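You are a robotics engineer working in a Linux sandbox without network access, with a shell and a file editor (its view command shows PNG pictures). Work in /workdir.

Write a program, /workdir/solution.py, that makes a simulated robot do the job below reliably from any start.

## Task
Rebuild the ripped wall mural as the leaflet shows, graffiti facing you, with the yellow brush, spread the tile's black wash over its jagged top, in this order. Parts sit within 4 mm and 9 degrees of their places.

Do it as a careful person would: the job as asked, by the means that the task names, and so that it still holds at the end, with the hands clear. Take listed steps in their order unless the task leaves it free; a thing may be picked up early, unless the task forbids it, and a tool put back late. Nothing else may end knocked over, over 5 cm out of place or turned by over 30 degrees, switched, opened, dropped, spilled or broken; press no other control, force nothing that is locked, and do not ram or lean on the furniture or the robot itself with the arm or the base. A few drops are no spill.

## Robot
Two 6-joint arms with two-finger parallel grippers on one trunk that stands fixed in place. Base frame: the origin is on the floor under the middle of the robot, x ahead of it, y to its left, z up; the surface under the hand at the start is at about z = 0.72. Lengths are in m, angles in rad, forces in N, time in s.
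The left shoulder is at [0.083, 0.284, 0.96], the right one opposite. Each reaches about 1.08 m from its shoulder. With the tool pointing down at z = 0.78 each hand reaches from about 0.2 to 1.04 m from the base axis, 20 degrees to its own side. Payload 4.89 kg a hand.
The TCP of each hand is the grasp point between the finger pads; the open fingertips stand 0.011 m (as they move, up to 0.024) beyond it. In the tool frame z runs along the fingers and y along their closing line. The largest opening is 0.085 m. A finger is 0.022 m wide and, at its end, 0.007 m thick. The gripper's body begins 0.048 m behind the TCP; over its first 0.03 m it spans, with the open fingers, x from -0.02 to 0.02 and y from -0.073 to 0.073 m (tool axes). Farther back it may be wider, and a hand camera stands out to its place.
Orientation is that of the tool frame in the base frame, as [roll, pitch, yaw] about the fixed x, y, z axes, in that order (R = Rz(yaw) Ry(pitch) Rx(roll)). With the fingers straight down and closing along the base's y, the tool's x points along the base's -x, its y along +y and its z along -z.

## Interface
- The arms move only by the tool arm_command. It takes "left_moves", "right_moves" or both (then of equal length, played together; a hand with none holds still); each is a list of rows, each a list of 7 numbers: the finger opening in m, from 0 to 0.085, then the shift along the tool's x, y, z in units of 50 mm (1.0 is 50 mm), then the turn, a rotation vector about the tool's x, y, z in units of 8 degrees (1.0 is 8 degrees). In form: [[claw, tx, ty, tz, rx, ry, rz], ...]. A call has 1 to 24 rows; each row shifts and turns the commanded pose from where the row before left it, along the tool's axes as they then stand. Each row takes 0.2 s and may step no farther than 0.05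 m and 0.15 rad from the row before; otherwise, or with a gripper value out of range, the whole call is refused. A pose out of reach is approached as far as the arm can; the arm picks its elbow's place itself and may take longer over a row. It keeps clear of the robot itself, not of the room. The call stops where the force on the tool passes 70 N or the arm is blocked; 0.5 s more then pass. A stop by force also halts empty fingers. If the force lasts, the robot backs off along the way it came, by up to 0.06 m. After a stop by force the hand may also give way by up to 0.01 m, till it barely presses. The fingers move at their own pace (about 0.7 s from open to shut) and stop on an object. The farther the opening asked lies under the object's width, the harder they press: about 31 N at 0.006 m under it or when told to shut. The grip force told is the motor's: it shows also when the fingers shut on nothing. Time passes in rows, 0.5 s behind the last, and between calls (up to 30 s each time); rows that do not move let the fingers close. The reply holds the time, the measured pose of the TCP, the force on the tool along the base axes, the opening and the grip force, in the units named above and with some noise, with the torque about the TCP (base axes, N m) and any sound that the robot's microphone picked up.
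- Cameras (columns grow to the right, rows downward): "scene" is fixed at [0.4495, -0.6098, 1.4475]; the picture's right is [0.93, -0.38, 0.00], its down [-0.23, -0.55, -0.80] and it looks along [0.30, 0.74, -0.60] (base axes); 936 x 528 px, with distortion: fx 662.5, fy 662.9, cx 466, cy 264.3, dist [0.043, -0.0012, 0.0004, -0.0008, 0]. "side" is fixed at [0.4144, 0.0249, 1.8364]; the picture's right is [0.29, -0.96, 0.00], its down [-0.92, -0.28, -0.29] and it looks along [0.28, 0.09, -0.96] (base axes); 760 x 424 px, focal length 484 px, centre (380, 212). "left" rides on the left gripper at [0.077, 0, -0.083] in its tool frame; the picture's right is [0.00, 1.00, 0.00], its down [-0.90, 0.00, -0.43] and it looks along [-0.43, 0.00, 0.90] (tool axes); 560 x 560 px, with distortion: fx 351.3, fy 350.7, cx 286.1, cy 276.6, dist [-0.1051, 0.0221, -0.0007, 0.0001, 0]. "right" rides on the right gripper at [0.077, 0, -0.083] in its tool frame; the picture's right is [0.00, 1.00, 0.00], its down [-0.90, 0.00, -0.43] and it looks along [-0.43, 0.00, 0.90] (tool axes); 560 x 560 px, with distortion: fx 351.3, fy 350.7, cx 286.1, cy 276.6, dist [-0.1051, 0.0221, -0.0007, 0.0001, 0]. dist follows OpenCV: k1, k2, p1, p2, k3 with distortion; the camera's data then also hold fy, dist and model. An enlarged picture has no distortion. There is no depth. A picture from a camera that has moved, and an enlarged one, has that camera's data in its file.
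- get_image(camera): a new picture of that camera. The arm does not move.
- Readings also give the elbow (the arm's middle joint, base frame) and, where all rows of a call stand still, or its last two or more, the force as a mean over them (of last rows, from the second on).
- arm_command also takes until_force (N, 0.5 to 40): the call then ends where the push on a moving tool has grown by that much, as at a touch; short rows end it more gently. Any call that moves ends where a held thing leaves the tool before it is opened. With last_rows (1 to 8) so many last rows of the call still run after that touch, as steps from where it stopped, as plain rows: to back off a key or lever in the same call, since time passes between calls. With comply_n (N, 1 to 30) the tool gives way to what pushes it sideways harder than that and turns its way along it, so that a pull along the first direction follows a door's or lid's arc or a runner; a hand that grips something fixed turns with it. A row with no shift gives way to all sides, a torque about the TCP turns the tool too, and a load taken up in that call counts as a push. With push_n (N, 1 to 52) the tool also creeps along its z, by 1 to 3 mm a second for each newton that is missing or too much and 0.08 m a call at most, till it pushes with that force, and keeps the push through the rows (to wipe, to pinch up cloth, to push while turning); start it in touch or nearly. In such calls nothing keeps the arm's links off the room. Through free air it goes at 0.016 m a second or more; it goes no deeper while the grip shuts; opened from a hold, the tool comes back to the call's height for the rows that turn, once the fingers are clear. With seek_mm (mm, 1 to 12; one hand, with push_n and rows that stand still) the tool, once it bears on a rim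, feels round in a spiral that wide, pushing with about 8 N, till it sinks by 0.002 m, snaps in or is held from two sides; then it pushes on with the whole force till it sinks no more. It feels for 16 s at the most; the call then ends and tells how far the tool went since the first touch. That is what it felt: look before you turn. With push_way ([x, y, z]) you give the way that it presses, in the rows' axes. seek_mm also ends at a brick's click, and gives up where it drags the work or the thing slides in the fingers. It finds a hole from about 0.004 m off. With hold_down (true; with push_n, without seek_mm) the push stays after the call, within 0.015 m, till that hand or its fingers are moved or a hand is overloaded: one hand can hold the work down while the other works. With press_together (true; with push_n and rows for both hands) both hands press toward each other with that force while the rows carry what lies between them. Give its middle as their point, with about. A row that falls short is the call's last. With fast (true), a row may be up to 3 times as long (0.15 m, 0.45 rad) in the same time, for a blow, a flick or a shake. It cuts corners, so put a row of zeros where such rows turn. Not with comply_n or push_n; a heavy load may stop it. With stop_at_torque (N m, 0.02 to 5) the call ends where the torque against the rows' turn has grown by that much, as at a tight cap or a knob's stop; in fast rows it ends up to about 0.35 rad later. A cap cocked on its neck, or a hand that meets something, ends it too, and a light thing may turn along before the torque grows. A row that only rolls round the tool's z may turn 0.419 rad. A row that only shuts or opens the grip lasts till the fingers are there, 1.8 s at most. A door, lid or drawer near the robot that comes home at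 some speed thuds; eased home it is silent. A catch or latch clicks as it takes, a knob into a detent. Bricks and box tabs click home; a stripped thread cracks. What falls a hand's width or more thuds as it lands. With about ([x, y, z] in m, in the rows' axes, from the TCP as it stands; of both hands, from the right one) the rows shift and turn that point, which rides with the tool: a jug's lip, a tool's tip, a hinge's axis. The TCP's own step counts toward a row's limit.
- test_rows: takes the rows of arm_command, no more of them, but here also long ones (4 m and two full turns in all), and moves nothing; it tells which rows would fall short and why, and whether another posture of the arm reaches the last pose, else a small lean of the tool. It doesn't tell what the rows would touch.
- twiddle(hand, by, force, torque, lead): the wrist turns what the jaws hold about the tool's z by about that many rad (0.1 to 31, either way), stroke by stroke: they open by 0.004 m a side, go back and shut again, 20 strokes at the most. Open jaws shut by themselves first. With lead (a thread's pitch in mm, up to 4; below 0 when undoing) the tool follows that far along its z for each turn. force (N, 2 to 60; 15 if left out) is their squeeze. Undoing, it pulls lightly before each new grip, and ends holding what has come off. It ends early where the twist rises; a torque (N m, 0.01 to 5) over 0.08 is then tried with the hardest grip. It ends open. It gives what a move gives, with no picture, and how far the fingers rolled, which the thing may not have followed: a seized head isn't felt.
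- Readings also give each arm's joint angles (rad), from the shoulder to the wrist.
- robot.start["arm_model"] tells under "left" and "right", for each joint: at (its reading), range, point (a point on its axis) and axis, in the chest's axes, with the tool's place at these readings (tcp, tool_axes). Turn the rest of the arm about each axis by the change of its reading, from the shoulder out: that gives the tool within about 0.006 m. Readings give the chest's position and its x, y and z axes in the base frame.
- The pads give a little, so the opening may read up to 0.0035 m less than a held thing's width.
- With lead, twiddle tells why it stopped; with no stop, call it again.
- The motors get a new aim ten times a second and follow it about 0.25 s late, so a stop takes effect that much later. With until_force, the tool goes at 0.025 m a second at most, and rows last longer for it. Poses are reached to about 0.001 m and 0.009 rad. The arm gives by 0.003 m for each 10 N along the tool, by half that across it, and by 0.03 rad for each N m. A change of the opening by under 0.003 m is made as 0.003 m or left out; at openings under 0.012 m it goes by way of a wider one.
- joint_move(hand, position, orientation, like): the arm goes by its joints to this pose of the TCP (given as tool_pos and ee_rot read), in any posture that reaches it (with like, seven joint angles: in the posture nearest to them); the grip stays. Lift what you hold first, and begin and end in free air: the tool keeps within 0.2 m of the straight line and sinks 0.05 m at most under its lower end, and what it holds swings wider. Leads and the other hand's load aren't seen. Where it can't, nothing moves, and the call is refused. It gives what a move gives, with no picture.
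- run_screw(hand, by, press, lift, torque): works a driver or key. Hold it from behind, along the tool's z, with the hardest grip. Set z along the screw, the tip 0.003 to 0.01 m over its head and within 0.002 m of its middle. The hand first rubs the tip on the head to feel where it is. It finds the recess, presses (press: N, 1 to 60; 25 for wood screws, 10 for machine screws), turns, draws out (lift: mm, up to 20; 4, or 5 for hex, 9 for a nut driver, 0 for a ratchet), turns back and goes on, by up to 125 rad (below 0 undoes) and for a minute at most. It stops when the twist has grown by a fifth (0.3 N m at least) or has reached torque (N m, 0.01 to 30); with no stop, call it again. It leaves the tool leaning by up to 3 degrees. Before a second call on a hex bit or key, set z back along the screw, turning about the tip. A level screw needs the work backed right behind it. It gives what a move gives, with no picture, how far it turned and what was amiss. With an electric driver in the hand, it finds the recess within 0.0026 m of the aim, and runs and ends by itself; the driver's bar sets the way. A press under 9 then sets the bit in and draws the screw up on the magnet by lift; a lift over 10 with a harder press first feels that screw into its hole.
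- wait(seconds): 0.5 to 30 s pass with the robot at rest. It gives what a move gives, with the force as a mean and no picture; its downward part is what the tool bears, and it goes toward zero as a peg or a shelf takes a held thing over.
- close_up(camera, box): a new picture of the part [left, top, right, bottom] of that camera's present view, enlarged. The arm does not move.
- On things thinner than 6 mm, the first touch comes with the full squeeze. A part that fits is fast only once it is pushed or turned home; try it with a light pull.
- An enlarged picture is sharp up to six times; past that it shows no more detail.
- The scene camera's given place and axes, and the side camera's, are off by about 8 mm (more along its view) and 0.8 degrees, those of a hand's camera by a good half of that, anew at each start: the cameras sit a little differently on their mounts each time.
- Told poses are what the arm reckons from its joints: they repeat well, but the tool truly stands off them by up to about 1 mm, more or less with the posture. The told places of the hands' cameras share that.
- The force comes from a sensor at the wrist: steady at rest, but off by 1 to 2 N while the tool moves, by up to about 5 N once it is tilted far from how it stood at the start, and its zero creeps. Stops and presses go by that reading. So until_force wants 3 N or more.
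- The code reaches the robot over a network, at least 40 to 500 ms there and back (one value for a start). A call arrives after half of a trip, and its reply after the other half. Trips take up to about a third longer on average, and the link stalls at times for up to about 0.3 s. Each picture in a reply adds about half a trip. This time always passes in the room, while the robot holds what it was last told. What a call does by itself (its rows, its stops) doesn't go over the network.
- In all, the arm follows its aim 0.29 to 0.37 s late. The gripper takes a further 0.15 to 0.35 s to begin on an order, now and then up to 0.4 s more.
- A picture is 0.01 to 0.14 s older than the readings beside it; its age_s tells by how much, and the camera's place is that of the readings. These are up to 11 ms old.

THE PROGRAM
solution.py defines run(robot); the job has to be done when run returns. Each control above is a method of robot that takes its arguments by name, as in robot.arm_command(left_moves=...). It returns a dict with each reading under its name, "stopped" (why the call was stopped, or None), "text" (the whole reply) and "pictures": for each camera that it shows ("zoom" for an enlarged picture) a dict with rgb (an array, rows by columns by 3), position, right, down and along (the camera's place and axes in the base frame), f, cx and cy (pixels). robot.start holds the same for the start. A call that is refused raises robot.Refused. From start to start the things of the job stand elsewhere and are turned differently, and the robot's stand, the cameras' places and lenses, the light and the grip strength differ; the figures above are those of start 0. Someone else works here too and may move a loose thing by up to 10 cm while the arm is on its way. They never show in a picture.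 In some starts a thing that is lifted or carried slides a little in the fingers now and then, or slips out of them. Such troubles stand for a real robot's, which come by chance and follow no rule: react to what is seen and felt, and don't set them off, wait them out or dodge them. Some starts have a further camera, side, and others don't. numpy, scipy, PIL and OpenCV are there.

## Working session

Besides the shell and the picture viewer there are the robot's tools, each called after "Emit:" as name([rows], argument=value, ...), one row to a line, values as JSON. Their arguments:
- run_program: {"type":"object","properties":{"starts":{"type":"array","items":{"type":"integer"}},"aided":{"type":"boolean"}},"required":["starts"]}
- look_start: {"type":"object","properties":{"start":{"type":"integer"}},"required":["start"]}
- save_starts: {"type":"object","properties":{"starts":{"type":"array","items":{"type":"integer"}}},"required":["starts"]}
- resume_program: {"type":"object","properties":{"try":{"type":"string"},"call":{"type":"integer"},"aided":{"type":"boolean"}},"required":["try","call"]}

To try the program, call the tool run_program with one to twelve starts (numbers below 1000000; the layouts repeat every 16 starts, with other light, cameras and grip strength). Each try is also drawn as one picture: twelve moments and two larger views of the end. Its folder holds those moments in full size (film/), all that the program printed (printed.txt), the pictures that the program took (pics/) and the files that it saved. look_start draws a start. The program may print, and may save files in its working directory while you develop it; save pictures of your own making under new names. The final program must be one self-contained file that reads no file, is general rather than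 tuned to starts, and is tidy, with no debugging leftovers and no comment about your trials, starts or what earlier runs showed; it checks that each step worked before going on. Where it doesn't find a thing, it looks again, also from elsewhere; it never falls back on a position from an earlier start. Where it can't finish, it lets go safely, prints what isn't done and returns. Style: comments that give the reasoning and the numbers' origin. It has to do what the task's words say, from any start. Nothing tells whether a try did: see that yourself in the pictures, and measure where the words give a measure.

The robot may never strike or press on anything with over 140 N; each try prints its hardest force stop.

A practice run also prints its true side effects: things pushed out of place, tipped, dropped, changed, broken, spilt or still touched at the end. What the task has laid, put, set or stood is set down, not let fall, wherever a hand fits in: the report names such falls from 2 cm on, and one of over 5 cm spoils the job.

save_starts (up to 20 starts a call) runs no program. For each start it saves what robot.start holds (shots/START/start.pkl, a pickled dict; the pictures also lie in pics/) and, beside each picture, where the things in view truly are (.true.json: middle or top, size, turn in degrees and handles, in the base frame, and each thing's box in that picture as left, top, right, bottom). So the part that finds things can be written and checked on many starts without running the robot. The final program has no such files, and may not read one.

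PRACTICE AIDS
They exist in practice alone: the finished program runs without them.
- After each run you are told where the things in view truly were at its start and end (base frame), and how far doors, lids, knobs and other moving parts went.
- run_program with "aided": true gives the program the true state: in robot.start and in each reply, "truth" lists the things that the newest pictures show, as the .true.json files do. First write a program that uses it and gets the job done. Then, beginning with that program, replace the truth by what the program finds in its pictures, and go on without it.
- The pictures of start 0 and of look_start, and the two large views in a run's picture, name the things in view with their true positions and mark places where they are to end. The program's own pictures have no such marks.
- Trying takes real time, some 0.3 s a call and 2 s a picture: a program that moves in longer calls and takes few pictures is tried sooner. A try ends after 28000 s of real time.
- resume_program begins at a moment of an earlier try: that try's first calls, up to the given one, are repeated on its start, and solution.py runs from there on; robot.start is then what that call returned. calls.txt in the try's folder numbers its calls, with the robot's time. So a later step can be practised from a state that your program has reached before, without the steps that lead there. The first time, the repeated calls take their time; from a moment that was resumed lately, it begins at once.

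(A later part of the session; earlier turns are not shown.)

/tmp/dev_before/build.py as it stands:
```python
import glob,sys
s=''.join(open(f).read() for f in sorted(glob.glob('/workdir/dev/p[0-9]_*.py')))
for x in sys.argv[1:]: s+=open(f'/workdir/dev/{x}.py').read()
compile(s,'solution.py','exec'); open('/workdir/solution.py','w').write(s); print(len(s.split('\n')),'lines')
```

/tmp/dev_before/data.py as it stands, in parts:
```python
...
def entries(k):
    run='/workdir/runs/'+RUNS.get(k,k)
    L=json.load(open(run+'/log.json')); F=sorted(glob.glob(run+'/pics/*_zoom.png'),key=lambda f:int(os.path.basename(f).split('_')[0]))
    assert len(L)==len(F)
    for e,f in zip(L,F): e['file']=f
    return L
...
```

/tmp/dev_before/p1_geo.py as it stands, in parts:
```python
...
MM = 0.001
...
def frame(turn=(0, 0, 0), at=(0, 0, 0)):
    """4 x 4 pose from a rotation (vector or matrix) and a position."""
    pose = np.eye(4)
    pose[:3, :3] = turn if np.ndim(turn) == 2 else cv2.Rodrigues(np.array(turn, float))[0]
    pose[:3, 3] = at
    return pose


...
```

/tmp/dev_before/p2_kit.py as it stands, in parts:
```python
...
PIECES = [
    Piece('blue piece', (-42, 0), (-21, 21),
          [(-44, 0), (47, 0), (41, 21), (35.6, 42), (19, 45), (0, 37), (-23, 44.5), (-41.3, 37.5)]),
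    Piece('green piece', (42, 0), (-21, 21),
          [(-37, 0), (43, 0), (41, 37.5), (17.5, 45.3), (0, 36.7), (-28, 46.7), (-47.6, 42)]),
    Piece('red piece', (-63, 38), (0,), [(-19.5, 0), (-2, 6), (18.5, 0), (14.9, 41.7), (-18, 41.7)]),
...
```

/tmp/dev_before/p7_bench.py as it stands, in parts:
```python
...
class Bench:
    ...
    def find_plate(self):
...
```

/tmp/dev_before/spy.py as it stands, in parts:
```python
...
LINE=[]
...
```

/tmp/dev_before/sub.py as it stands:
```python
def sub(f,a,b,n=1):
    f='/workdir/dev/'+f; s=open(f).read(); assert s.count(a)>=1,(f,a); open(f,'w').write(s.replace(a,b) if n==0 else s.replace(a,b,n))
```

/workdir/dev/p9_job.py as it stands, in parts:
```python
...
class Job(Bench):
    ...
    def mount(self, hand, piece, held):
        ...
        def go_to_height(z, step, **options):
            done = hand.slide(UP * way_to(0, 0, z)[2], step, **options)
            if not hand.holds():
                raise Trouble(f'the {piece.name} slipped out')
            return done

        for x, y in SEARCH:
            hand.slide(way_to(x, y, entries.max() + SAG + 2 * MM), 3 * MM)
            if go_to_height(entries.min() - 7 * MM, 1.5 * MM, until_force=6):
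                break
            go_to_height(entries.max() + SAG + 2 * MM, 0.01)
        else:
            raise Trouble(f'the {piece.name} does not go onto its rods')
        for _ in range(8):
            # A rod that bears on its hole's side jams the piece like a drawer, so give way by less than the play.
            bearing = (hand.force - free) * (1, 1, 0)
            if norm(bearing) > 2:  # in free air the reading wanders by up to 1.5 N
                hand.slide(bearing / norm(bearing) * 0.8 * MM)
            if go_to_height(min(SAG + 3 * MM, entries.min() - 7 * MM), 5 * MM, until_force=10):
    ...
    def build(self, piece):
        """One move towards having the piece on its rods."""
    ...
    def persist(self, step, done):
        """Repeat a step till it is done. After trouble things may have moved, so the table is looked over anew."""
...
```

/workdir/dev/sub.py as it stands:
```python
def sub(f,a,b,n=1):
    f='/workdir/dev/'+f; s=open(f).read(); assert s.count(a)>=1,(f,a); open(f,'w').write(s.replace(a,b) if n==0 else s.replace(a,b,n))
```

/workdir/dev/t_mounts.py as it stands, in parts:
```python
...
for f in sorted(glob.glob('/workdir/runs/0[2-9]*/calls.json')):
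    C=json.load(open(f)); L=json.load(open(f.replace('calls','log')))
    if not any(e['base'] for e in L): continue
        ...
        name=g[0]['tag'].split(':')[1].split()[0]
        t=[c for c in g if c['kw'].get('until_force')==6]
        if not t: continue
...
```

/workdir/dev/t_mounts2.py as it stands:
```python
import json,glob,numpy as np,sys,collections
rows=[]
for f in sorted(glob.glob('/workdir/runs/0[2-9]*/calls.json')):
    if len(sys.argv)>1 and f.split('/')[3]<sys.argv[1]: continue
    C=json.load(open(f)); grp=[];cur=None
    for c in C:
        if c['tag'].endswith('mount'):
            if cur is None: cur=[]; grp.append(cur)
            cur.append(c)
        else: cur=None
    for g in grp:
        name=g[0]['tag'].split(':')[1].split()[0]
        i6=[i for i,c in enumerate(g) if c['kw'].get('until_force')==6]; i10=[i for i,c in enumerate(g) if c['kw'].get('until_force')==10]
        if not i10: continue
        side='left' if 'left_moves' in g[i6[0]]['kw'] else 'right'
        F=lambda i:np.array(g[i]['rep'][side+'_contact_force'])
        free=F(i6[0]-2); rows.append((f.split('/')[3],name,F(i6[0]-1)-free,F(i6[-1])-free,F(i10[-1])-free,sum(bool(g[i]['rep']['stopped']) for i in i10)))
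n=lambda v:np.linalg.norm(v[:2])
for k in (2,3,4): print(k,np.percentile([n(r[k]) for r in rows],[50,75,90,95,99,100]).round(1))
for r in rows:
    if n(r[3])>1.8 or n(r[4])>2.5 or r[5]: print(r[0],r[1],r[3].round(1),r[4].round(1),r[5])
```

```bash
cd /workdir && head -8 runs/033_start15/printed.txt | cut -c1-260; head -6 runs/033_start5/printed.txt | cut -c1-260; python3 - <<'E'
import json,numpy as np
for r,hi in (('033_start15',140),('033_start5',145)):
    print(r)
    L=json.load(open(f'runs/{r}/log.json'))
    for e in L:
        if 'close_in:blue' in e['tag'] and e['n']<hi: print(' truth',[ (t['centre'],t['yaw'],t['tilt']) for t in e['truth'] if 'blue' in t['name']], np.round(np.array(e['tool'])[:3,3],4))
    for c in json.load(open(f'runs/{r}/calls.json')):
        if c['tag'].startswith('build:blue') and c['n']<hi and c['k']=='arm_command':
            p=c['rep']; s='left'
            u=c['kw'].get('until_force')
            if 'mount' in c['tag'] and not u and c['n']>80: continue
            print(c['n'],c['tag'][10:],len(c['kw'].get('left_moves',[])),u,np.round(p[s+'_tool_pos'],4),p[s+'_ee_rot'],p[s+'_contact_force'],p[s+'_gripper_width'],p[s+'_grip_force'],(p['stopped'] or '')[:18])
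E
```

```text
28|78s cal True [0.8199 0.1202] -90.15 [[-1.3, 2.0, 3.5], [3.9, -1.8, 6.0]] 25 cpu 1
62|158s survey 34 cpu 16 176 blue[-0.7 0.0 0.0|0.5] green[-0.4 -0.2 0.0|-0.2] red[-0.0 -0.2 0.0|0.6] purple[0.2 -0.8 0.0|-0.1] yellow[-1.0 -0.4 0.0|-0.6] small[0.6 0.4 0.0|0.9] jagged[-1.2 -0.7 0.0|-0.3] tile[-0.1 0.5 4.0|90.2] brush[-0.5 0.5 0.0|0.1]
the blue piece does not go onto its rods; looking again
170|422s survey 29 cpu 11 163 blue[0.0 -0.1 0.0|0.3] green[-1.1 0.1 0.0|-0.2] red[-0.1 -0.0 0.0|0.2] purple[0.6 0.2 0.0|-0.1] yellow[-0.8 0.3 0.0|-0.4] small[0.2 -0.0 0.0|0.2] jagged[-1.4 -0.9 0.0|-0.4] tile[-0.1 0.4 4.0|90.2] brush[-0.3 0.6 0.0|-0.1]
196|492s blue l c1.7 lean30 hover [2.3 0.9 0.0|0.0] n11 mount n8 | h 1 [0.2 0.0 0.0|-0.1]
217|546s green l c1.8 lean20 hover [-1.9 -0.2 0.0|-0.1] n6 mount n8 | h 1 [-1.2 -0.2 0.0|-0.1]
243|607s red r c1.0 lean30 hover [-0.7 -0.0 0.0|-0.1] n11 mount n8 | h 0 [0.4 0.1 0.0|-0.1]
266|664s purple l c0.7 lean20 hover [0.4 1.6 0.0|-0.2] n9 mount n7 | h 1 [-0.2 -0.2 0.0|-0.1]
28|73s cal True [0.8185 0.0204] -90.06 [[-2.0, 0.4, 4.7], [2.1, 3.9, -5.7]] 25 cpu 1
64|157s survey 36 cpu 18 187 blue[0.3 2.1 0.0|0.2] green[-0.6 -1.4 0.0|-0.0] red[-0.4 -2.2 0.0|-0.7] purple[1.0 -0.4 0.0|0.0] yellow[0.2 1.3 0.0|0.0] small[-0.9 0.7 0.0|-0.2] jagged[-0.2 0.6 0.0|0.2] tile[-1.4 -0.9 4.0|90.2] brush[2.1 -1.1 0.0|-0.0]
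the blue piece binds on its rods; looking again
170|402s survey 26 cpu 10 182 blue[1.0 1.9 0.0|-0.3] green[-0.3 -1.4 0.0|-0.4] red[-0.5 -1.9 0.0|-1.1] purple[1.0 -0.5 0.0|-0.2] yellow[-0.2 1.2 0.0|0.1] small[-0.7 0.8 0.0|-0.2] jagged[-0.1 0.6 0.0|0.2] tile[-1.5 -0.7 4.0|90.2] brush[0.7 -1.0 0.0|-0.2]
191|456s blue l c2.1 lean-0 hover [-0.3 1.1 0.0|-0.2] n6 mount n8 | h 1 [-0.0 -0.4 0.0|-0.1]
212|508s green r c1.6 lean40 hover [-0.4 -0.9 0.0|-0.1] n6 mount n8 | h -1 [0.6 -1.5 0.0|-0.1]
033_start15
 truth [([0.873, -0.088, 0.743], 35.0, 0)] [ 0.8595 -0.0962  0.8244]
 truth [([0.873, -0.088, 0.743], 35.0, 0)] [ 0.8627 -0.0949  0.7553]
63  close_in:blue 0 None [0.4197 0.4193 1.08  ] [-3.14, -0.002, 3.138] [0.7, 0.0, -0.3] 0.0853 0.1 
64  close_in:blue 21 None [ 0.8595 -0.0962  0.8244] [-3.138, -0.698, 0.616] [-0.2, 0.2, -1.2] 0.0525 0.1 
66  close_in:blue 1 None [ 0.8615 -0.0943  0.8067] [-3.14, -0.698, 0.616] [0.1, 0.1, -1.4] 0.0525 0.0 
67  close_in:blue 11 6 [ 0.8627 -0.0949  0.7553] [-3.14, -0.698, 0.616] [0.1, -0.2, -1.4] 0.0525 0.0 
69  1 None [ 0.8626 -0.0949  0.7554] [-3.14, -0.698, 0.616] [0.1, -0.5, -1.4] 0.0372 0.1 
70  1 None [ 0.8626 -0.0949  0.7554] [-3.14, -0.698, 0.616] [-0.1, -0.4, -1.5] 0.0343 0.1 
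71  1 None [ 0.8626 -0.0949  0.7554] [-3.14, -0.698, 0.616] [0.2, -0.2, -0.9] 0.0341 14.0 
72  1 None [ 0.8627 -0.0948  0.7588] [-3.138, -0.698, 0.616] [0.1, -0.5, -2.0] 0.0341 13.0 
73  5 None [ 0.8627 -0.0953  0.8257] [-3.14, -0.698, 0.616] [0.2, 0.0, -2.0] 0.0341 13.5 
74  mount 24 None [0.8405 0.0431 1.0087] [-3.107, 0.313, 2.721] [0.0, -0.8, -0.2] 0.0341 13.9 
75  mount 23 None [0.8194 0.1755 0.9089] [3.138, -0.698, -1.571] [0.8, -0.4, 1.1] 0.0341 13.5 
76  mount 5 None [0.8203 0.1748 0.8938] [3.138, -0.698, -1.571] [1.1, -0.1, 0.9] 0.0341 13.7 
77  mount 18 6 [0.8205 0.1746 0.8831] [3.14, -0.703, -1.573] [0.5, -0.4, 0.5] 0.0341 13.7 stopped in row 12 
78  mount 2 None [0.8203 0.1746 0.8946] [-3.138, -0.697, -1.576] [0.9, -0.5, 0.2] 0.0341 13.6 
79  mount 1 None [0.8199 0.1739 0.8945] [-3.138, -0.697, -1.576] [0.6, -0.1, 0.0] 0.0341 14.1 
80  mount 18 6 [0.8198 0.1739 0.8826] [-3.136, -0.7, -1.578] [1.1, -0.5, 0.8] 0.0341 13.2 stopped in row 12 
83  mount 18 6 [0.8197 0.1761 0.8821] [3.138, -0.702, -1.572] [0.1, -0.5, 0.6] 0.0341 13.8 stopped in row 12 
86  mount 18 6 [0.8215 0.1751 0.8812] [3.138, -0.702, -1.573] [0.0, -1.0, 0.8] 0.0341 13.6 stopped in row 13 
89  mount 18 6 [0.8192 0.1756 0.8805] [3.138, -0.702, -1.572] [0.4, -0.2, 0.8] 0.0341 13.1 stopped in row 13 
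92  mount 18 6 [0.8212 0.1749 0.8801] [3.14, -0.707, -1.575] [0.6, 0.1, 0.8] 0.0341 14.3 stopped in row 14 
95  mount 18 6 [0.8214 0.1768 0.8801] [-3.138, -0.7, -1.579] [0.2, -0.3, 2.4] 0.0341 13.0 stopped in row 14 
98  mount 18 6 [0.8195 0.1739 0.8802] [-3.136, -0.7, -1.58] [1.0, 0.0, 1.9] 0.0341 13.3 stopped in row 14 
101  mount 18 6 [0.819  0.1764 0.88  ] [-3.136, -0.7, -1.58] [1.1, -0.9, 1.6] 0.0341 14.1 stopped in row 14 
104  mount 18 6 [0.8197 0.1723 0.8805] [-3.136, -0.7, -1.58] [0.7, -0.6, 1.8] 0.0341 14.0 stopped in row 14 
107  mount 18 6 [0.8201 0.178  0.8799] [-3.136, -0.7, -1.58] [0.6, -0.4, 2.0] 0.0341 13.7 stopped in row 14 
110  mount 18 6 [0.8218 0.1726 0.8804] [-3.136, -0.7, -1.58] [0.8, -1.1, 1.8] 0.0341 13.7 stopped in row 14 
113  mount 18 6 [0.8186 0.1781 0.8797] [-3.138, -0.7, -1.579] [0.8, -0.3, 2.0] 0.0341 14.0 stopped in row 14 
116  mount 18 6 [0.8187 0.1727 0.8806] [-3.136, -0.7, -1.58] [0.9, -0.6, 1.8] 0.0341 13.6 stopped in row 14 
119  mount 18 6 [0.8214 0.177  0.8799] [-3.138, -0.7, -1.58] [0.3, -0.6, 2.1] 0.0341 13.6 stopped in row 14 
122  mount 18 6 [0.8195 0.172  0.8803] [-3.136, -0.7, -1.58] [1.0, -0.8, 2.0] 0.0341 14.0 stopped in row 14 
125  mount 18 6 [0.8197 0.1789 0.8797] [-3.136, -0.7, -1.579] [1.3, -0.4, 1.4] 0.0341 13.6 stopped in row 14 
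128  mount 18 6 [0.8231 0.1748 0.8802] [-3.138, -0.7, -1.58] [1.0, -0.5, 2.2] 0.0341 14.2 stopped in row 14 
131  mount 17 6 [0.8185 0.1761 0.8798] [3.14, -0.698, -1.575] [1.0, -0.4, 2.2] 0.0341 14.0 stopped in row 13 
133  1 None [0.8179 0.1763 0.8943] [3.14, -0.698, -1.575] [0.4, -0.1, 0.3] 0.0341 13.3 
134  6 None [0.8179 0.176  0.9997] [3.14, -0.698, -1.575] [1.0, -0.3, 0.6] 0.0341 13.7 
135  set_down 24 None [0.8458 0.0092 0.9993] [2.863, 0.211, 2.159] [0.0, -0.1, -0.3] 0.0341 13.2 
136  set_down 21 None [ 0.863  -0.0944  0.8252] [3.14, -0.7, 0.618] [0.1, -0.2, -1.6] 0.0341 13.2 
137  set_down 12 6 [ 0.863  -0.0941  0.7708] [3.138, -0.7, 0.618] [0.1, -0.4, -1.7] 0.0341 13.6 
138  set_down 16 4 [ 0.8634 -0.0942  0.7638] [3.138, -0.7, 0.618] [0.6, -0.3, -1.7] 0.0341 14.2 stopped in row 8 (
139  set_down 1 None [ 0.8633 -0.0942  0.7643] [3.138, -0.7, 0.618] [0.5, -0.2, -1.4] 0.0528 0.1 
033_start5
 truth [([0.743, -0.182, 0.743], 80.0, 0)] [ 0.739  -0.1986  0.8448]
 truth [([0.743, -0.182, 0.743], 80.0, 0)] [ 0.7383 -0.1996  0.7741]
65  close_in:blue 24 None [ 0.787  -0.1126  0.9301] [-2.948, -0.087, -2.817] [-0.3, 1.0, -0.6] 0.0524 0.0 
66  close_in:blue 12 None [ 0.739  -0.1986  0.8448] [3.138, -0.173, -1.744] [-0.6, 0.6, -0.3] 0.0524 0.0 
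68  close_in:blue 1 None [ 0.7398 -0.2008  0.8269] [3.138, -0.173, -1.744] [-0.4, 0.5, -0.4] 0.0524 0.1 
69  close_in:blue 11 6 [ 0.7383 -0.1996  0.7741] [3.138, -0.173, -1.744] [-0.5, 0.2, -0.1] 0.0524 0.0 
71  1 None [ 0.7384 -0.1996  0.7743] [3.138, -0.173, -1.744] [-0.4, 0.7, -0.1] 0.0372 0.1 
72  1 None [ 0.7384 -0.1996  0.7743] [3.138, -0.173, -1.744] [-0.5, 0.7, -0.4] 0.0344 0.1 
73  1 None [ 0.7384 -0.1996  0.7743] [3.138, -0.173, -1.744] [-0.6, 0.5, -0.1] 0.0341 11.3 
74  1 None [ 0.7385 -0.1996  0.7782] [3.138, -0.173, -1.744] [-0.3, 0.6, -0.6] 0.0341 10.9 
75  5 None [ 0.7391 -0.1996  0.844 ] [3.138, -0.173, -1.744] [-0.2, 0.6, -0.7] 0.0341 11.3 
76  mount 24 None [0.8086 0.0426 0.9775] [3.101, -0.126, 1.944] [-0.3, 0.0, -0.4] 0.0341 10.5 
77  mount 6 None [0.8193 0.0774 0.9279] [3.14, -0.18, 1.573] [0.0, 0.3, 0.0] 0.0341 10.9 
78  mount 5 None [0.8176 0.0768 0.9128] [3.14, -0.18, 1.573] [-0.1, 0.2, -0.2] 0.0341 10.8 
79  mount 18 6 [0.8175 0.0774 0.8966] [3.14, -0.18, 1.573] [-0.4, 0.2, 0.3] 0.0341 10.4 stopped in row 15 
80  mount 2 None [0.818  0.0777 0.913 ] [3.14, -0.178, 1.573] [0.0, 0.3, -0.6] 0.0341 11.1 
82  mount 18 6 [0.8183 0.0755 0.8946] [3.14, -0.18, 1.572] [0.0, 0.2, 0.5] 0.0341 10.7 stopped in row 16 
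85  mount 18 6 [0.8177 0.0783 0.8941] [3.14, -0.18, 1.573] [-0.2, 0.4, 0.8] 0.0341 10.9 stopped in row 16 
88  mount 18 6 [0.8199 0.0762 0.8943] [3.14, -0.18, 1.573] [0.1, 0.0, 0.6] 0.0341 11.6 stopped in row 17 
91  mount 18 6 [0.8173 0.0767 0.8943] [3.14, -0.18, 1.572] [0.1, 0.3, 0.7] 0.0341 11.4 stopped in row 17 
94  mount 18 6 [0.8197 0.0751 0.8945] [3.14, -0.18, 1.573] [-0.2, 0.4, 0.7] 0.0341 11.2 stopped in row 16 
97  mount 18 6 [0.8195 0.078  0.894 ] [3.14, -0.18, 1.573] [0.2, 0.4, 0.4] 0.0341 11.2 stopped in row 17 
100  mount 17 6 [0.8172 0.0756 0.8944] [3.14, -0.179, 1.572] [0.2, 0.7, 0.8] 0.0341 11.6 stopped in row 16 
103  mount 18 6 [0.8174 0.0789 0.8941] [3.14, -0.18, 1.573] [0.0, 0.2, 0.8] 0.0341 11.2 stopped in row 18 
106  mount 18 6 [0.8185 0.0743 0.8945] [3.14, -0.18, 1.573] [-0.1, 0.3, 0.7] 0.0341 10.8 stopped in row 18 
109  mount 18 6 [0.8184 0.079  0.8939] [3.14, -0.18, 1.573] [0.0, 0.1, 0.8] 0.0341 10.9 stopped in row 17 
112  mount 18 6 [0.82   0.0737 0.8944] [3.14, -0.18, 1.572] [0.1, 0.4, 0.4] 0.0341 11.0 stopped in row 17 
115  mount 18 6 [0.8173 0.0787 0.8941] [3.14, -0.18, 1.573] [0.3, 0.4, 0.9] 0.0341 11.6 stopped in row 17 
118  mount 17 6 [0.8178 0.0749 0.8942] [3.14, -0.18, 1.572] [-0.2, 0.5, 1.2] 0.0341 11.7 stopped in row 16 
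121  mount 18 6 [0.8191 0.079  0.8938] [3.14, -0.18, 1.573] [0.1, 0.6, 1.0] 0.0341 11.3 stopped in row 17 
124  mount 18 6 [0.8182 0.0737 0.8944] [3.14, -0.18, 1.573] [0.1, 0.6, 0.5] 0.0341 11.7 stopped in row 18 
127  mount 18 6 [0.819  0.0821 0.8871] [3.14, -0.179, 1.572] [0.7, 0.6, 0.2] 0.0341 11.4 
128  mount 16 10 [0.8188 0.0819 0.8791] [-3.14, -0.178, 1.572] [0.4, 0.6, -0.5] 0.0341 10.7 stopped in row 5 (
129  mount 14 10 [0.819  0.0823 0.8775] [-3.14, -0.178, 1.572] [0.4, 0.3, -0.4] 0.0341 11.0 stopped in row 3 (
130  mount 14 10 [0.8189 0.0821 0.8748] [3.138, -0.176, 1.573] [-0.1, 0.4, -0.6] 0.0341 11.2 stopped in row 4 (
131  mount 14 10 [0.8187 0.0823 0.8731] [3.138, -0.176, 1.573] [0.3, 0.3, -0.5] 0.0341 11.5 stopped in row 4 (
132  mount 13 10 [0.8187 0.082  0.8703] [3.138, -0.176, 1.573] [0.1, 0.4, -0.1] 0.0341 11.2 stopped in row 4 (
133  mount 13 10 [0.8188 0.082  0.8677] [3.133, -0.176, 1.574] [0.0, 0.4, -0.5] 0.0341 11.1 stopped in row 4 (
134  mount 12 10 [0.8188 0.0823 0.8657] [3.135, -0.176, 1.574] [-0.1, 0.7, -0.6] 0.0341 11.1 stopped in row 3 (
135  mount 12 10 [0.8189 0.0822 0.8638] [3.14, -0.178, 1.574] [0.3, -0.4, -1.5] 0.0341 11.7 stopped in row 4 (
136  1 None [0.8189 0.0823 0.8647] [3.14, -0.176, 1.571] [3.2, -0.4, -0.5] 0.0341 11.1 
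137  7 None [0.8183 0.0825 0.9995] [-3.138, -0.176, 1.566] [0.0, 0.6, -0.5] 0.0341 11.3 
138  set_down 24 None [ 0.7266 -0.1885  0.9804] [3.136, -0.174, -1.743] [-0.4, 0.4, -0.5] 0.0341 11.2 
139  set_down 6 None [ 0.7389 -0.1994  0.8436] [3.136, -0.174, -1.745] [-0.4, 0.7, -0.9] 0.0341 11.2 
140  set_down 12 6 [ 0.7386 -0.1992  0.7888] [3.136, -0.174, -1.745] [-0.5, 0.5, -0.5] 0.0341 11.4 
141  set_down 16 4 [ 0.7384 -0.1987  0.7645] [3.136, -0.174, -1.745] [-0.3, 1.3, -0.7] 0.0341 10.5 
142  set_down 1 None [ 0.7384 -0.1986  0.7645] [3.136, -0.174, -1.745] [-0.5, 1.3, -0.4] 0.0527 0.0 
143  set_down 6 None [ 0.7394 -0.1999  0.8443] [3.138, -0.174, -1.745] [-0.5, 0.6, -0.7] 0.0527 0.2 
```

```bash
cd /workdir/dev && python3 - <<'E'
from sub import sub
sub('p9_job.py','''            if go_to_height(entries.min() - 7 * MM, 1.5 * MM, until_force=6):
                break
''','''            # Gently, as a rod 35 mm beside the pads turns the piece between them from about 7 N on.
            if go_to_height(entries.min() - 7 * MM, 0.8 * MM, until_force=4):
                break
''')
E
cat > ex_off.py <<'E'


# ==== experiment: wrong belief about the held piece
rng=np.random.default_rng(int(time.time()*1000)%2**31); TRIED=set()
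_mount=Job.mount
def mount(self,hand,piece,held):
    a=rng.uniform(0,2*np.pi); e=np.array([2.4*np.cos(a),1.3*np.sin(a),0])*MM*(piece not in TRIED); TRIED.add(piece)
    LINE.append('err %s'%(e[:2]*1000).round(1))
    return _mount(self,hand,piece,held@frame(at=e))
Job.mount=mount
def work(self):
    self.find_plate()
    for piece in PIECES: self.persist(lambda: self.build(piece), lambda: piece in self.built)
Job.work=work
E
sed -i "s/t=\[c for c in g if c\['kw'\].get('until_force')==6\]/t=[c for c in g if c['kw'].get('until_force') in (4,6)]/; s/^    C=json.load(open(f)); L=/    if len(sys.argv)>1 and f.split('\/')[3]<sys.argv[1]: continue\n    C=json.load(open(f)); L=/" t_mounts.py
cd .. && python3 dev/build.py spy ex_off
```

```text
1950 lines
```

Emit:
run_program(starts=[5,15,14,8], aided=true)

```text
start 5: the program ran to its end; ended at 1224 s after 512 calls; force stops 0; side effects: none; picture: runs/034_start5/film.png
truly, at the start (base frame, m): blue wall piece middle [0.743, -0.182, 0.743], turned 80.0 degrees; green wall piece middle [0.669, 0.186, 0.744], turned -88.0 degrees; red wall piece middle [0.837, -0.183, 0.741], turned -97.0 degrees; purple wall piece middle [0.734, 0.054, 0.741], turned -162.0 degrees; yellow wall piece middle [0.86, 0.406, 0.741], turned 139.0 degrees; small wall piece middle [0.896, -0.179, 0.736], turned -13.0 degrees; jagged wall top middle [0.897, 0.178, 0.748], turned -83.0 degrees; yellow brush middle [0.624, 0.01, 0.744], turned -115.0 degrees; mould plate middle [0.71, -0.392, 0.75], turned -90.0 degrees; wash tile middle [0.65, -0.25, 0.724], turned -87.0 degrees; mould plate middle [0.71, -0.436, 0.75], turned -90.0 degrees; mould plate middle [0.71, -0.48, 0.75], turned -90.0 degrees; brush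 rest middle [0.628, 0.019, 0.732], turned -115.0 degrees; plate holder middle [0.71, -0.48, 0.727], turned -90.0 degrees; mould plate middle [0.71, -0.524, 0.75], turned -90.0 degrees
truly, at the end (base frame, m): blue wall piece middle [0.819, 0.062, 0.763], turned -89.0 degrees; green wall piece middle [0.82, -0.02, 0.764], turned -90.0 degrees; red wall piece middle [0.821, 0.085, 0.799], turned -90.0 degrees; purple wall piece middle [0.819, -0.042, 0.799], turned -90.0 degrees; yellow wall piece middle [0.819, 0.021, 0.799], turned -90.0 degrees; small wall piece middle [0.82, -0.041, 0.836], turned -90.0 degrees; jagged wall top middle [0.819, 0.041, 0.848], turned 90.0 degrees; yellow brush middle [0.624, 0.01, 0.744], turned -115.0 degrees; mould plate middle [0.71, -0.48, 0.75], turned -90.0 degrees; mould plate middle [0.71, -0.524, 0.75], turned -90.0 degrees; mould plate middle [0.71, -0.436, 0.75], turned -90.0 degrees; mould plate middle [0.71, -0.568, 0.75], turned -90.0 degrees
28|72s cal True [0.8184 0.0205] -90.03 [[-1.8, 0.5, 4.6], [2.2, 4.0, -5.8]] 25 cpu 1
63|156s survey 35 cpu 15 180 blue[0.2 2.2 0.0|-0.0] green[-0.5 -1.3 0.0|0.0] red[-0.3 -2.3 0.0|-0.7] purple[1.1 -0.3 0.0|0.1] yellow[0.1 1.5 0.0|0.1] small[-1.0 0.6 0.0|-0.2] jagged[-0.2 0.8 0.0|0.3] tile[-1.4 -1.1 4.0|-179.8] brush[2.4 -1.2 0.0|-0.0]
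   STOP 75 ['build:blue', 'mount'] stopped in row 4 (left hand): the held thing left the tool; the commanded pose is now the measured one
the blue piece is not in the fingers any more; looking again
  lg 5 0.88 tilt 14/12 d [ 1. -1.  1.]
  lg 5 0.91 tilt 14/13 d [ 1. -1.  1.]
124|290s SEARCH blue piece [ 0.732 -0.184] 20 cpu 17 tilt 14/13 d [ 1. -1.  1.]
124|290s survey 47 cpu 26 196 blue?tilt 14/13 d [ 1. -1.  1.] green[-0.1 -1.3 0.0|-0.4] red[-0.5 -2.2 0.0|-1.2] purple[1.1 -0.5 0.0|-0.4] yellow[-0.1 1.5 0.0|0.0] small[-0.9 0.8 0.0|-0.5] jagged[-0.2 0.7 0.0|0.3] tile[-1.3 -1.2 4.0|-179.9] brush[0.8 -1.2 0.0|-0.3]
124|290s blue r c0.0 lean-0 FERRY [ 0.77 -0.22] w34
the blue piece is not where it was seen; looking again
186|446s survey 39 cpu 19 217 blue[-0.7 -1.8 0.0|0.2] green[-0.8 -1.3 0.0|-0.6] red[-0.8 -2.3 0.0|-0.6] purple[0.8 -1.0 0.0|-0.0] yellow[0.5 0.9 0.0|0.3] small[-1.4 1.3 0.0|0.2] jagged[0.6 0.9 0.0|0.4] tile[-1.6 -1.3 4.0|-179.8] brush[0.9 -1.7 0.0|0.2]
209|501s blue l c1.6 lean40 hover [2.2 -1.0 0.0|-0.2] n7 err [-0. -0.] mount n9 | h 1 [0.9 -0.6 0.0|-0.0]
253|613s green r c1.6 lean40 hover [-0.5 -1.0 0.0|-0.1] n9 err [-1.   1.2] mount n28 | h 0 [-0.5 -1.6 0.0|-0.0]
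275|659s red r c2.3 lean10 hover [-0.3 -1.2 0.0|-0.2] n6 err [-0.  -1.3] mount n9 | h 0 [1.1 -2.5 0.0|-0.0]
the purple piece does not go onto its rods; looking again
382|906s survey 26 cpu 11 186 purple[1.6 -0.3 0.0|-0.1] yellow[-0.0 1.6 0.0|0.3] small[-0.8 0.7 0.0|-0.8] jagged[0.1 0.8 0.0|0.2] tile[-1.2 -1.4 4.0|-180.0] brush[1.2 -1.6 0.0|0.1]
406|972s purple r c0.0 lean-0 hover [1.5 -0.5 0.0|0.3] n9 err [-0.  0.] mount n8 | h -1 [0.5 -0.6 0.0|1.0]
442|1060s yellow l c0.0 lean-0 hover [-0.2 0.3 0.0|0.1] n11 err [-2.3 -0.4] mount n18 | h 1 [-0.0 -0.6 0.0|-1.0]
469|1121s small r c0.6 lean-0 hover [-0.3 0.9 0.0|-0.7] n9 err [ 2.3 -0.4] mount n11 | h -1 [0.5 -1.6 0.0|-0.0]
510|1218s jagged l c0.0 lean-0 hover [0.0 0.3 0.0|-0.0] n9 err [2.3 0.4] mount n24 | h 1 [0.9 -0.6 0.0|-0.0]
The mural is rebuilt and its top is washed.
512|1224s end

start 15: the program ran to its end; ended at 876 s after 344 calls; force stops 0; side effects: none; picture: runs/034_start15/film.png
truly, at the start (base frame, m): blue wall piece middle [0.873, -0.088, 0.743], turned 35.0 degrees; green wall piece middle [0.809, 0.356, 0.744], turned -114.0 degrees; red wall piece middle [0.778, -0.181, 0.741], turned -131.0 degrees; purple wall piece middle [1.033, 0.316, 0.741], turned -42.0 degrees; yellow wall piece middle [0.696, 0.168, 0.741], turned -84.0 degrees; small wall piece middle [0.78, -0.088, 0.736], turned 74.0 degrees; jagged wall top middle [0.663, 0.275, 0.748], turned 23.0 degrees; yellow brush middle [0.629, 0.08, 0.744], turned -93.0 degrees; wash tile middle [0.65, -0.15, 0.724], turned -87.0 degrees; mould plate middle [0.71, -0.292, 0.75], turned -90.0 degrees; mould plate middle [0.71, -0.336, 0.75], turned -90.0 degrees; brush rest middle [0.63, 0.09, 0.732], turned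 -93.0 degrees; mould plate middle [0.71, -0.38, 0.75], turned -90.0 degrees; plate holder middle [0.71, -0.38, 0.727], turned -90.0 degrees
truly, at the end (base frame, m): blue wall piece middle [0.819, 0.16, 0.763], turned -90.0 degrees; green wall piece middle [0.82, 0.079, 0.764], turned -90.0 degrees; red wall piece middle [0.82, 0.183, 0.799], turned -90.0 degrees; purple wall piece middle [0.82, 0.057, 0.799], turned -90.0 degrees; yellow wall piece middle [0.82, 0.12, 0.799], turned -90.0 degrees; small wall piece middle [0.819, 0.058, 0.836], turned -90.0 degrees; jagged wall top middle [0.82, 0.141, 0.848], turned 90.0 degrees; yellow brush middle [0.629, 0.08, 0.744], turned -93.0 degrees; mould plate middle [0.71, -0.468, 0.75], turned -90.0 degrees; mould plate middle [0.71, -0.424, 0.75], turned -90.0 degrees
28|78s cal True [0.8199 0.1202] -90.14 [[-1.2, 1.7, 3.5], [3.6, -1.9, 6.1]] 25 cpu 1
62|158s survey 34 cpu 16 181 blue[-0.6 -0.2 0.0|0.5] green[-0.4 -0.1 0.0|-0.2] red[-0.3 0.1 0.0|0.5] purple[0.2 -1.1 0.0|-0.2] yellow[-0.8 -0.3 0.0|-0.6] small[0.5 0.0 0.0|0.8] jagged[-1.2 -0.5 0.0|-0.2] tile[-0.2 0.9 4.0|90.2] brush[-0.2 0.3 0.0|0.1]
the blue piece is not where it was seen; looking again
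97|250s survey 27 cpu 9 161 blue[-0.4 0.2 0.0|-0.8] green[-0.8 0.0 0.0|-0.2] red[-0.2 0.1 0.0|0.0] purple[0.8 0.1 0.0|-0.2] yellow[-0.9 0.4 0.0|-0.5] small[0.3 -0.2 0.0|0.2] jagged[-1.3 -0.7 0.0|-0.3] tile[0.1 0.7 4.0|90.1] brush[-0.5 0.7 0.0|-0.1]
97|250s blue r c0.0 lean-0 FERRY [0.71 0.  ] w34
138|349s blue l c1.6 lean40 hover [0.6 0.7 0.0|-0.4] n9 err [-1.7  0.9] mount n8 | h 1 [-0.8 1.0 0.0|-0.1]
177|455s green l c1.8 lean20 hover [-2.1 0.1 0.0|-0.0] n6 err [1.8 0.9] mount n26 | h 1 [-1.2 -0.2 0.0|-0.1]
216|551s red r c1.5 lean30 hover [-0.8 0.2 0.0|0.3] n10 err [-1.  -1.2] mount n22 | h 0 [-0.6 0.0 0.0|-0.1]
244|621s purple l c0.7 lean20 hover [0.7 1.4 0.0|-0.1] n9 err [-0.9  1.2] mount n12 | h 0 [-0.2 0.7 0.0|-0.1]
294|754s yellow l c0.2 lean-0 hover [-1.9 0.5 0.0|-0.6] n5 err [-2.3 -0.4] mount n38 | h 1 [-0.7 -0.1 0.0|-0.1]
322|823s small l c0.6 lean-0 hover [1.2 -0.2 0.0|-0.6] n6 err [-2.3  0.4] mount n15 | h 0 [-0.2 0.7 0.0|-0.1]
342|869s jagged l c0.0 lean-0 hover [-1.6 -1.0 0.0|-0.4] n5 err [ 2.4 -0.2] mount n8 | h 1 [1.2 -0.1 0.0|-0.1]
The mural is rebuilt and its top is washed.
344|876s end

start 14: the program ran to its end; ended at 600 s after 268 calls; force stops 0; side effects: none; picture: runs/034_start14/film.png
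truly, at the start (base frame, m): blue wall piece middle [0.926, 0.098, 0.743], turned -94.0 degrees; green wall piece middle [0.699, 0.369, 0.744], turned -82.0 degrees; red wall piece middle [0.6, 0.158, 0.741], turned -140.0 degrees; purple wall piece middle [0.915, 0.391, 0.741], turned -1.0 degrees; yellow wall piece middle [0.986, 0.51, 0.741], turned -75.0 degrees; small wall piece middle [0.792, 0.014, 0.736], turned 19.0 degrees; jagged wall top middle [0.942, 0.287, 0.748], turned 89.0 degrees; yellow brush middle [0.702, 0.165, 0.744], turned -61.0 degrees; wash tile middle [0.65, -0.05, 0.724], turned -87.0 degrees; mould plate middle [0.71, -0.192, 0.75], turned -90.0 degrees; mould plate middle [0.71, -0.236, 0.75], turned -90.0 degrees; brush rest middle [0.697, 0.174, 0.732], turned -61.0 degrees; mould plate middle [0.71, -0.28, 0.75], turned -90.0 degrees; plate holder middle [0.71, -0.28, 0.727], turned -90.0 degrees
truly, at the end (base frame, m): blue wall piece middle [0.821, 0.261, 0.763], turned -90.0 degrees; green wall piece middle [0.82, 0.181, 0.764], turned -90.0 degrees; red wall piece middle [0.82, 0.284, 0.799], turned -90.0 degrees; purple wall piece middle [0.819, 0.158, 0.799], turned -90.0 degrees; yellow wall piece middle [0.819, 0.221, 0.799], turned -90.0 degrees; small wall piece middle [0.819, 0.159, 0.836], turned -91.0 degrees; jagged wall top middle [0.82, 0.241, 0.848], turned 89.0 degrees; yellow brush middle [0.702, 0.165, 0.744], turned -61.0 degrees
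29|78s cal True [0.8208 0.2199] -90.19 [[-0.8, -2.5, 11.3], [-1.1, -1.7, -0.8]] 26 cpu 1
60|143s survey 31 cpu 16 188 blue[1.1 0.1 0.0|0.2] green[0.6 1.1 0.0|-0.0] red[-0.3 0.5 0.0|-0.8] purple[0.5 -1.3 0.0|-0.5] yellow[1.0 -0.7 0.0|-0.7] small[0.4 -1.9 0.0|-1.0] jagged[1.3 -0.0 0.0|0.3] tile[1.0 1.4 4.0|90.0] brush[1.4 1.2 0.0|-0.4]
82|197s blue l c1.6 lean40 hover [0.2 1.7 0.0|-0.5] n6 err [-2.3  0.3] mount n9 | h 2 [-0.5 -0.1 0.0|-0.2]
104|251s green l c1.6 lean40 hover [-1.2 1.1 0.0|-0.1] n6 err [2.2 0.5] mount n9 | h 2 [1.1 0.6 0.0|-0.2]
124|293s red l c0.0 lean-0 hover [-1.0 0.7 0.0|-0.8] n5 err [0.4 1.3] mount n8 | h 1 [-0.3 1.0 0.0|-0.2]
144|336s purple l c1.7 lean-0 hover [1.0 0.1 0.0|-0.5] n5 err [0.9 1.2] mount n8 | h 1 [1.1 1.6 0.0|-0.2]
144|336s yellow l c0.0 lean-0 FERRY [0.77 0.5 ] w34
183|413s yellow l c0.0 lean-0 hover [-0.5 0.7 0.0|0.1] n5 err [1.  1.2] mount n8 | h 1 [0.6 1.8 0.0|-0.2]
the small piece is not where it was seen; looking again
215|481s survey 29 cpu 9 152 small[0.4 -1.7 0.0|-0.2] jagged[0.9 1.0 0.0|0.2] tile[0.7 1.4 4.0|90.0] brush[1.8 0.9 0.0|-0.4]
244|547s small l c0.6 lean-0 hover [2.0 -0.3 0.0|-0.2] n7 err [-1.1  1.2] mount n15 | h 1 [1.1 1.6 0.0|0.8]
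267|594s jagged l c0.0 lean-0 hover [-1.1 0.7 0.0|0.0] n8 err [2.2 0.5] mount n8 | h 2 [1.5 0.8 0.0|0.8]
The mural is rebuilt and its top is washed.
268|600s end

start 8: the program ran to its end; ended at 714 s after 309 calls; force stops 0; side effects: none; picture: runs/034_start8/film.png
truly, at the start (base frame, m): blue wall piece middle [0.896, -0.243, 0.743], turned -122.0 degrees; green wall piece middle [0.777, 0.261, 0.744], turned -81.0 degrees; red wall piece middle [0.795, -0.112, 0.741], turned -135.0 degrees; purple wall piece middle [0.643, 0.238, 0.741], turned -173.0 degrees; yellow wall piece middle [0.851, 0.419, 0.741], turned -48.0 degrees; small wall piece middle [0.745, -0.251, 0.736], turned 126.0 degrees; jagged wall top middle [0.847, 0.251, 0.748], turned -104.0 degrees; yellow brush middle [0.714, 0.094, 0.744], turned -76.0 degrees; wash tile middle [0.65, -0.2, 0.724], turned -87.0 degrees; mould plate middle [0.71, -0.342, 0.75], turned -90.0 degrees; mould plate middle [0.71, -0.386, 0.75], turned -90.0 degrees; mould plate middle [0.71, -0.43, 0.75], turned -90.0 degrees; plate holder middle [0.71, -0.43, 0.727], turned -90.0 degrees; mould plate middle [0.71, -0.474, 0.75], turned -90.0 degrees; brush rest middle [0.712, 0.103, 0.732], turned -76.0 degrees; mould side middle [0.826, -0.43, 0.756], turned -90.0 degrees
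truly, at the end (base frame, m): blue wall piece middle [0.82, 0.111, 0.763], turned -90.0 degrees; green wall piece middle [0.82, 0.03, 0.764], turned -90.0 degrees; red wall piece middle [0.821, 0.135, 0.799], turned -90.0 degrees; purple wall piece middle [0.819, 0.007, 0.799], turned -90.0 degrees; yellow wall piece middle [0.82, 0.071, 0.799], turned -90.0 degrees; small wall piece middle [0.82, 0.009, 0.836], turned -90.0 degrees; jagged wall top middle [0.819, 0.091, 0.848], turned 90.0 degrees; yellow brush middle [0.714, 0.094, 0.744], turned -76.0 degrees; mould plate middle [0.71, -0.518, 0.75], turned -90.0 degrees; mould plate middle [0.71, -0.474, 0.75], turned -90.0 degrees; mould plate middle [0.71, -0.43, 0.75], turned -90.0 degrees
28|70s cal True [0.8193 0.0706] -89.78 [[-2.1, -0.1, -1.5], [-3.6, 3.7, -1.4]] 25 cpu 1
55|129s survey 27 cpu 16 188 blue[-1.7 -1.7 0.0|1.0] green[-1.5 -0.5 0.0|0.1] red[-1.0 -1.1 0.0|0.4] purple[1.5 -0.6 0.0|0.9] yellow[-1.2 -0.5 0.0|0.1] small[1.6 -0.8 0.0|-0.2] jagged[1.5 0.9 0.0|0.2] tile[-1.2 0.4 4.0|90.4] brush[0.6 -0.5 0.0|-0.1]
84|203s blue r c3.2 lean10 hover [-0.8 0.1 0.0|0.8] n8 err [-2.3 -0.3] mount n14 | h 1 [-0.2 -0.9 0.0|0.2]
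110|267s green l c2.5 lean-0 hover [-0.7 -0.7 0.0|0.3] n7 err [ 2.4 -0.2] mount n12 | h 1 [-0.6 -0.6 0.0|0.2]
146|346s red l c0.0 lean-0 hover [0.2 -0.9 0.0|0.5] n5 err [ 2.4 -0. ] mount n24 | h 1 [1.0 -2.0 0.0|0.2]
175|414s purple l c0.0 lean-0 hover [1.6 0.1 0.0|0.7] n5 err [-1.3  1.1] mount n17 | h 0 [-0.6 -0.5 0.0|0.2]
201|474s yellow l c0.0 lean-0 hover [-0.3 -0.9 0.0|0.1] n5 err [-2.4  0.1] mount n14 | h 1 [-1.1 -0.7 0.0|0.2]
the small piece is not where it was seen; looking again
235|535s survey 22 cpu 9 171 small[0.5 -0.2 0.0|0.2] jagged[1.1 0.9 0.0|0.2] tile[0.3 0.7 4.0|90.4] brush[0.5 -0.1 0.0|-0.0]
284|657s small r c2.6 lean-0 hover [1.7 -0.6 0.0|0.2] n7 err [ 2.1 -0.6] mount n35 | h 0 [0.4 -0.5 0.0|0.2]
308|710s jagged l c0.0 lean-0 hover [0.5 0.8 0.0|0.1] n8 err [-2.4  0.1] mount n9 | h 1 [0.8 0.2 0.0|0.2]
The mural is rebuilt and its top is washed.
309|714s end
```

```bash
cd /workdir && python3 dev/t_mounts.py 034; sed -i "s/c\['kw'\].get('until_force')==6\]/c['kw'].get('until_force') in (4,6)]/" dev/t_mounts2.py; python3 dev/t_mounts2.py 034; python3 - <<'E'
import json,numpy as np
C=json.load(open('runs/034_start5/calls.json'))
for c in C:
    if c['tag'].startswith('build:purple') and c['n']<360 and c['k']=='arm_command':
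        p=c['rep']; s='left' if 'left_moves' in c['kw'] else 'right'
        u=c['kw'].get('until_force')
        if 'mount' in c['tag'] and not p['stopped']: continue
        print(c['n'],c['tag'][12:],len(c['kw'].get(s+'_moves',[])),u,np.round(p[s+'_tool_pos'],4),p[s+'_contact_force'],(p['stopped'] or '')[:18])
E
```

```text
034_start14 small l x 2 touches [ 0.  -0.3] binds 0
034_start15 green l x 22 touches [ 0.   1.2 -1.8  1.3  1.2  1.4] binds 0
034_start15 red r x -0 touches [ 0.   1.1 -0.2  0.4] binds 0
034_start15 yellow l x -4 touches [ 0.   0.7 -1.2 -0.1  0.1  0.5 -0.3  0.6 -0.5  1.1] binds 0
034_start15 small l x 1 touches [0.  1.1] binds 0
034_start5 green r x 8 touches [ 0.   0.5 -0.1 -0.1 -0.6 -0.9] binds 0
034_start5 purple l x -1 touches [ 0.  -1.2  0.6  0.   0.2 -2.   0.4 -0.5  0.6 -1.3  1.1 -4.8  0.6 -1.
  0.9 -1.6  1.5  0.  -0.3] binds 0
034_start5 yellow l x 3 touches [ 0.  -0.3] binds 0
034_start5 jagged l x -2 touches [ 0.   0.  -0.1 -0.2 -0.1] binds 0
034_start8 blue r x 26 touches [ 0.  -0.3] binds 0
034_start8 red l x -2 touches [ 0.  -1.7  0.2 -0.2  0. ] binds 0
034_start8 purple l x 3 touches [ 0.  -0.9 -2.7] binds 0
034_start8 yellow l x 0 touches [0.  1.7] binds 0
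034_start8 small r x -2 touches [ 0.  -0.2 -0.1 -0.2 -0.2 -0.2 -0.2 -0.8 -0.2] binds 0
[(0, 12), (1, 3), (2, 5), (3, 1), (4, 1), (5, 2), (6, 2), (9, 1), (10, 1), (19, 1)]
blue [(-6, 3), (24, 1)]
green [(-24, 1), (6, 2), (24, 1)]
red [(0, 4)]
purple [(0, 5)]
yellow [(-6, 1), (0, 3)]
small [(0, 4)]
jagged [(0, 4)]
2 [0.4 0.5 0.6 0.7 1.  1.1]
3 [0.5 0.8 2.6 2.8 3.  3.1]
4 [0.4 0.7 1.7 2.8 3.  3. ]
034_start14 blue [0.6 2.8 1.7] [0.  0.5 0.3] 0
034_start15 green [0.6 1.  0.1] [0.8 2.9 0.6] 0
034_start15 red [0.1 0.9 0.1] [0.5 3.  1.2] 0
034_start15 purple [ 2.5 -0.8  0.2] [-0.3  0.3  0.1] 0
034_start5 blue [ 3.  -0.7  1.9] [-0.1 -0.1 -0.1] 0
034_start5 yellow [2.6 0.1 1.6] [-0.4  0.2  0.8] 0
034_start8 red [ 0.1 -2.7  1.4] [0.3 0.1 0. ] 0
276  close_in:purple 17 None [ 0.4164 -0.4971  1.0827] [0.2, 0.3, -0.4] 
278  close_in:purple 16 None [0.7341 0.0565 0.8273] [-0.7, 0.9, -0.2] 
281  close_in:purple 1 None [0.7343 0.0557 0.8095] [-0.4, 0.8, -0.4] 
283  close_in:purple 10 6 [0.733  0.0532 0.7612] [-0.4, 0.6, 0.0] 
285  1 None [0.733  0.0532 0.7613] [-0.3, 0.9, -0.2] 
286  1 None [0.733  0.0532 0.7612] [-0.2, 0.8, -0.3] 
287  1 None [0.733  0.0532 0.7613] [-0.4, 0.8, -0.1] 
288  1 None [0.7331 0.0534 0.7645] [-0.5, 1.1, -0.3] 
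289  5 None [0.7329 0.0531 0.8317] [-0.6, 0.8, -0.6] 
292  mount 24 4 [ 0.8172 -0.0417  0.8956] [-0.8, 0.7, 0.3] stopped in row 22 
295  mount 24 4 [ 0.8183 -0.0438  0.8944] [-0.6, 1.1, 0.0] stopped in row 22 
298  mount 24 4 [ 0.8173 -0.0406  0.8962] [-0.7, 1.0, 0.1] stopped in row 20 
301  mount 24 4 [ 0.8186 -0.0417  0.8956] [-0.4, 0.7, 0.3] stopped in row 21 
304  mount 24 4 [ 0.8164 -0.0417  0.8958] [-0.7, 0.8, 0.5] stopped in row 20 
307  mount 24 4 [ 0.819  -0.0441  0.8936] [-0.2, 1.1, 0.1] stopped in row 22 
310  mount 24 4 [ 0.8183 -0.041   0.896 ] [-0.6, 1.0, 0.3] stopped in row 20 
313  mount 24 4 [ 0.8162 -0.043   0.8951] [-1.2, 0.9, 0.5] stopped in row 21 
316  mount 24 4 [ 0.8159 -0.0407  0.8962] [-0.9, 1.0, 0.2] stopped in row 21 
319  mount 24 4 [ 0.8173 -0.0447  0.8943] [-0.9, 1.0, 0.5] stopped in row 22 
322  mount 24 4 [ 0.817  -0.0395  0.8967] [-0.9, 1.0, 0.4] stopped in row 20 
325  mount 24 4 [ 0.8191 -0.0444  0.8908] [-0.4, 1.0, -0.2] stopped in row 24 
328  mount 24 4 [ 0.8156 -0.0404  0.8962] [-0.8, 0.9, 0.3] stopped in row 20 
331  mount 24 4 [ 0.8164 -0.0443  0.8946] [-0.7, 1.2, 0.7] stopped in row 21 
334  mount 24 4 [ 0.8182 -0.0394  0.8965] [-1.0, 0.9, 0.4] stopped in row 20 
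337  mount 24 4 [ 0.8175 -0.0457  0.894 ] [-0.7, 1.0, 0.1] stopped in row 23 
340  mount 24 4 [ 0.8173 -0.0382  0.8971] [-0.8, 1.2, 0.3] stopped in row 20 
343  mount 24 4 [ 0.8192 -0.0418  0.8956] [-0.3, 0.8, 0.2] stopped in row 20 
346  mount 24 4 [ 0.8142 -0.042   0.8953] [-0.7, 0.6, 0.2] stopped in row 22 
348  1 None [ 0.8143 -0.042   0.9082] [-0.9, 1.1, -0.9] 
349  5 None [ 0.804 -0.036  1.   ] [-0.7, 1.4, -0.8] 
350  set_down 13 None [0.7313 0.0535 0.8327] [-0.7, 1.1, -0.4] 
352  set_down 12 6 [0.731  0.0533 0.7775] [-0.8, 1.1, -0.2] 
353  set_down 16 4 [0.7307 0.0534 0.7613] [-0.8, 1.5, 0.2] stopped in row 14 
354  set_down 1 None [0.7307 0.0534 0.7613] [-0.9, 1.4, 0.0] 
355  set_down 5 None [0.7336 0.0538 0.8311] [-0.9, 1.5, -0.4] 
```

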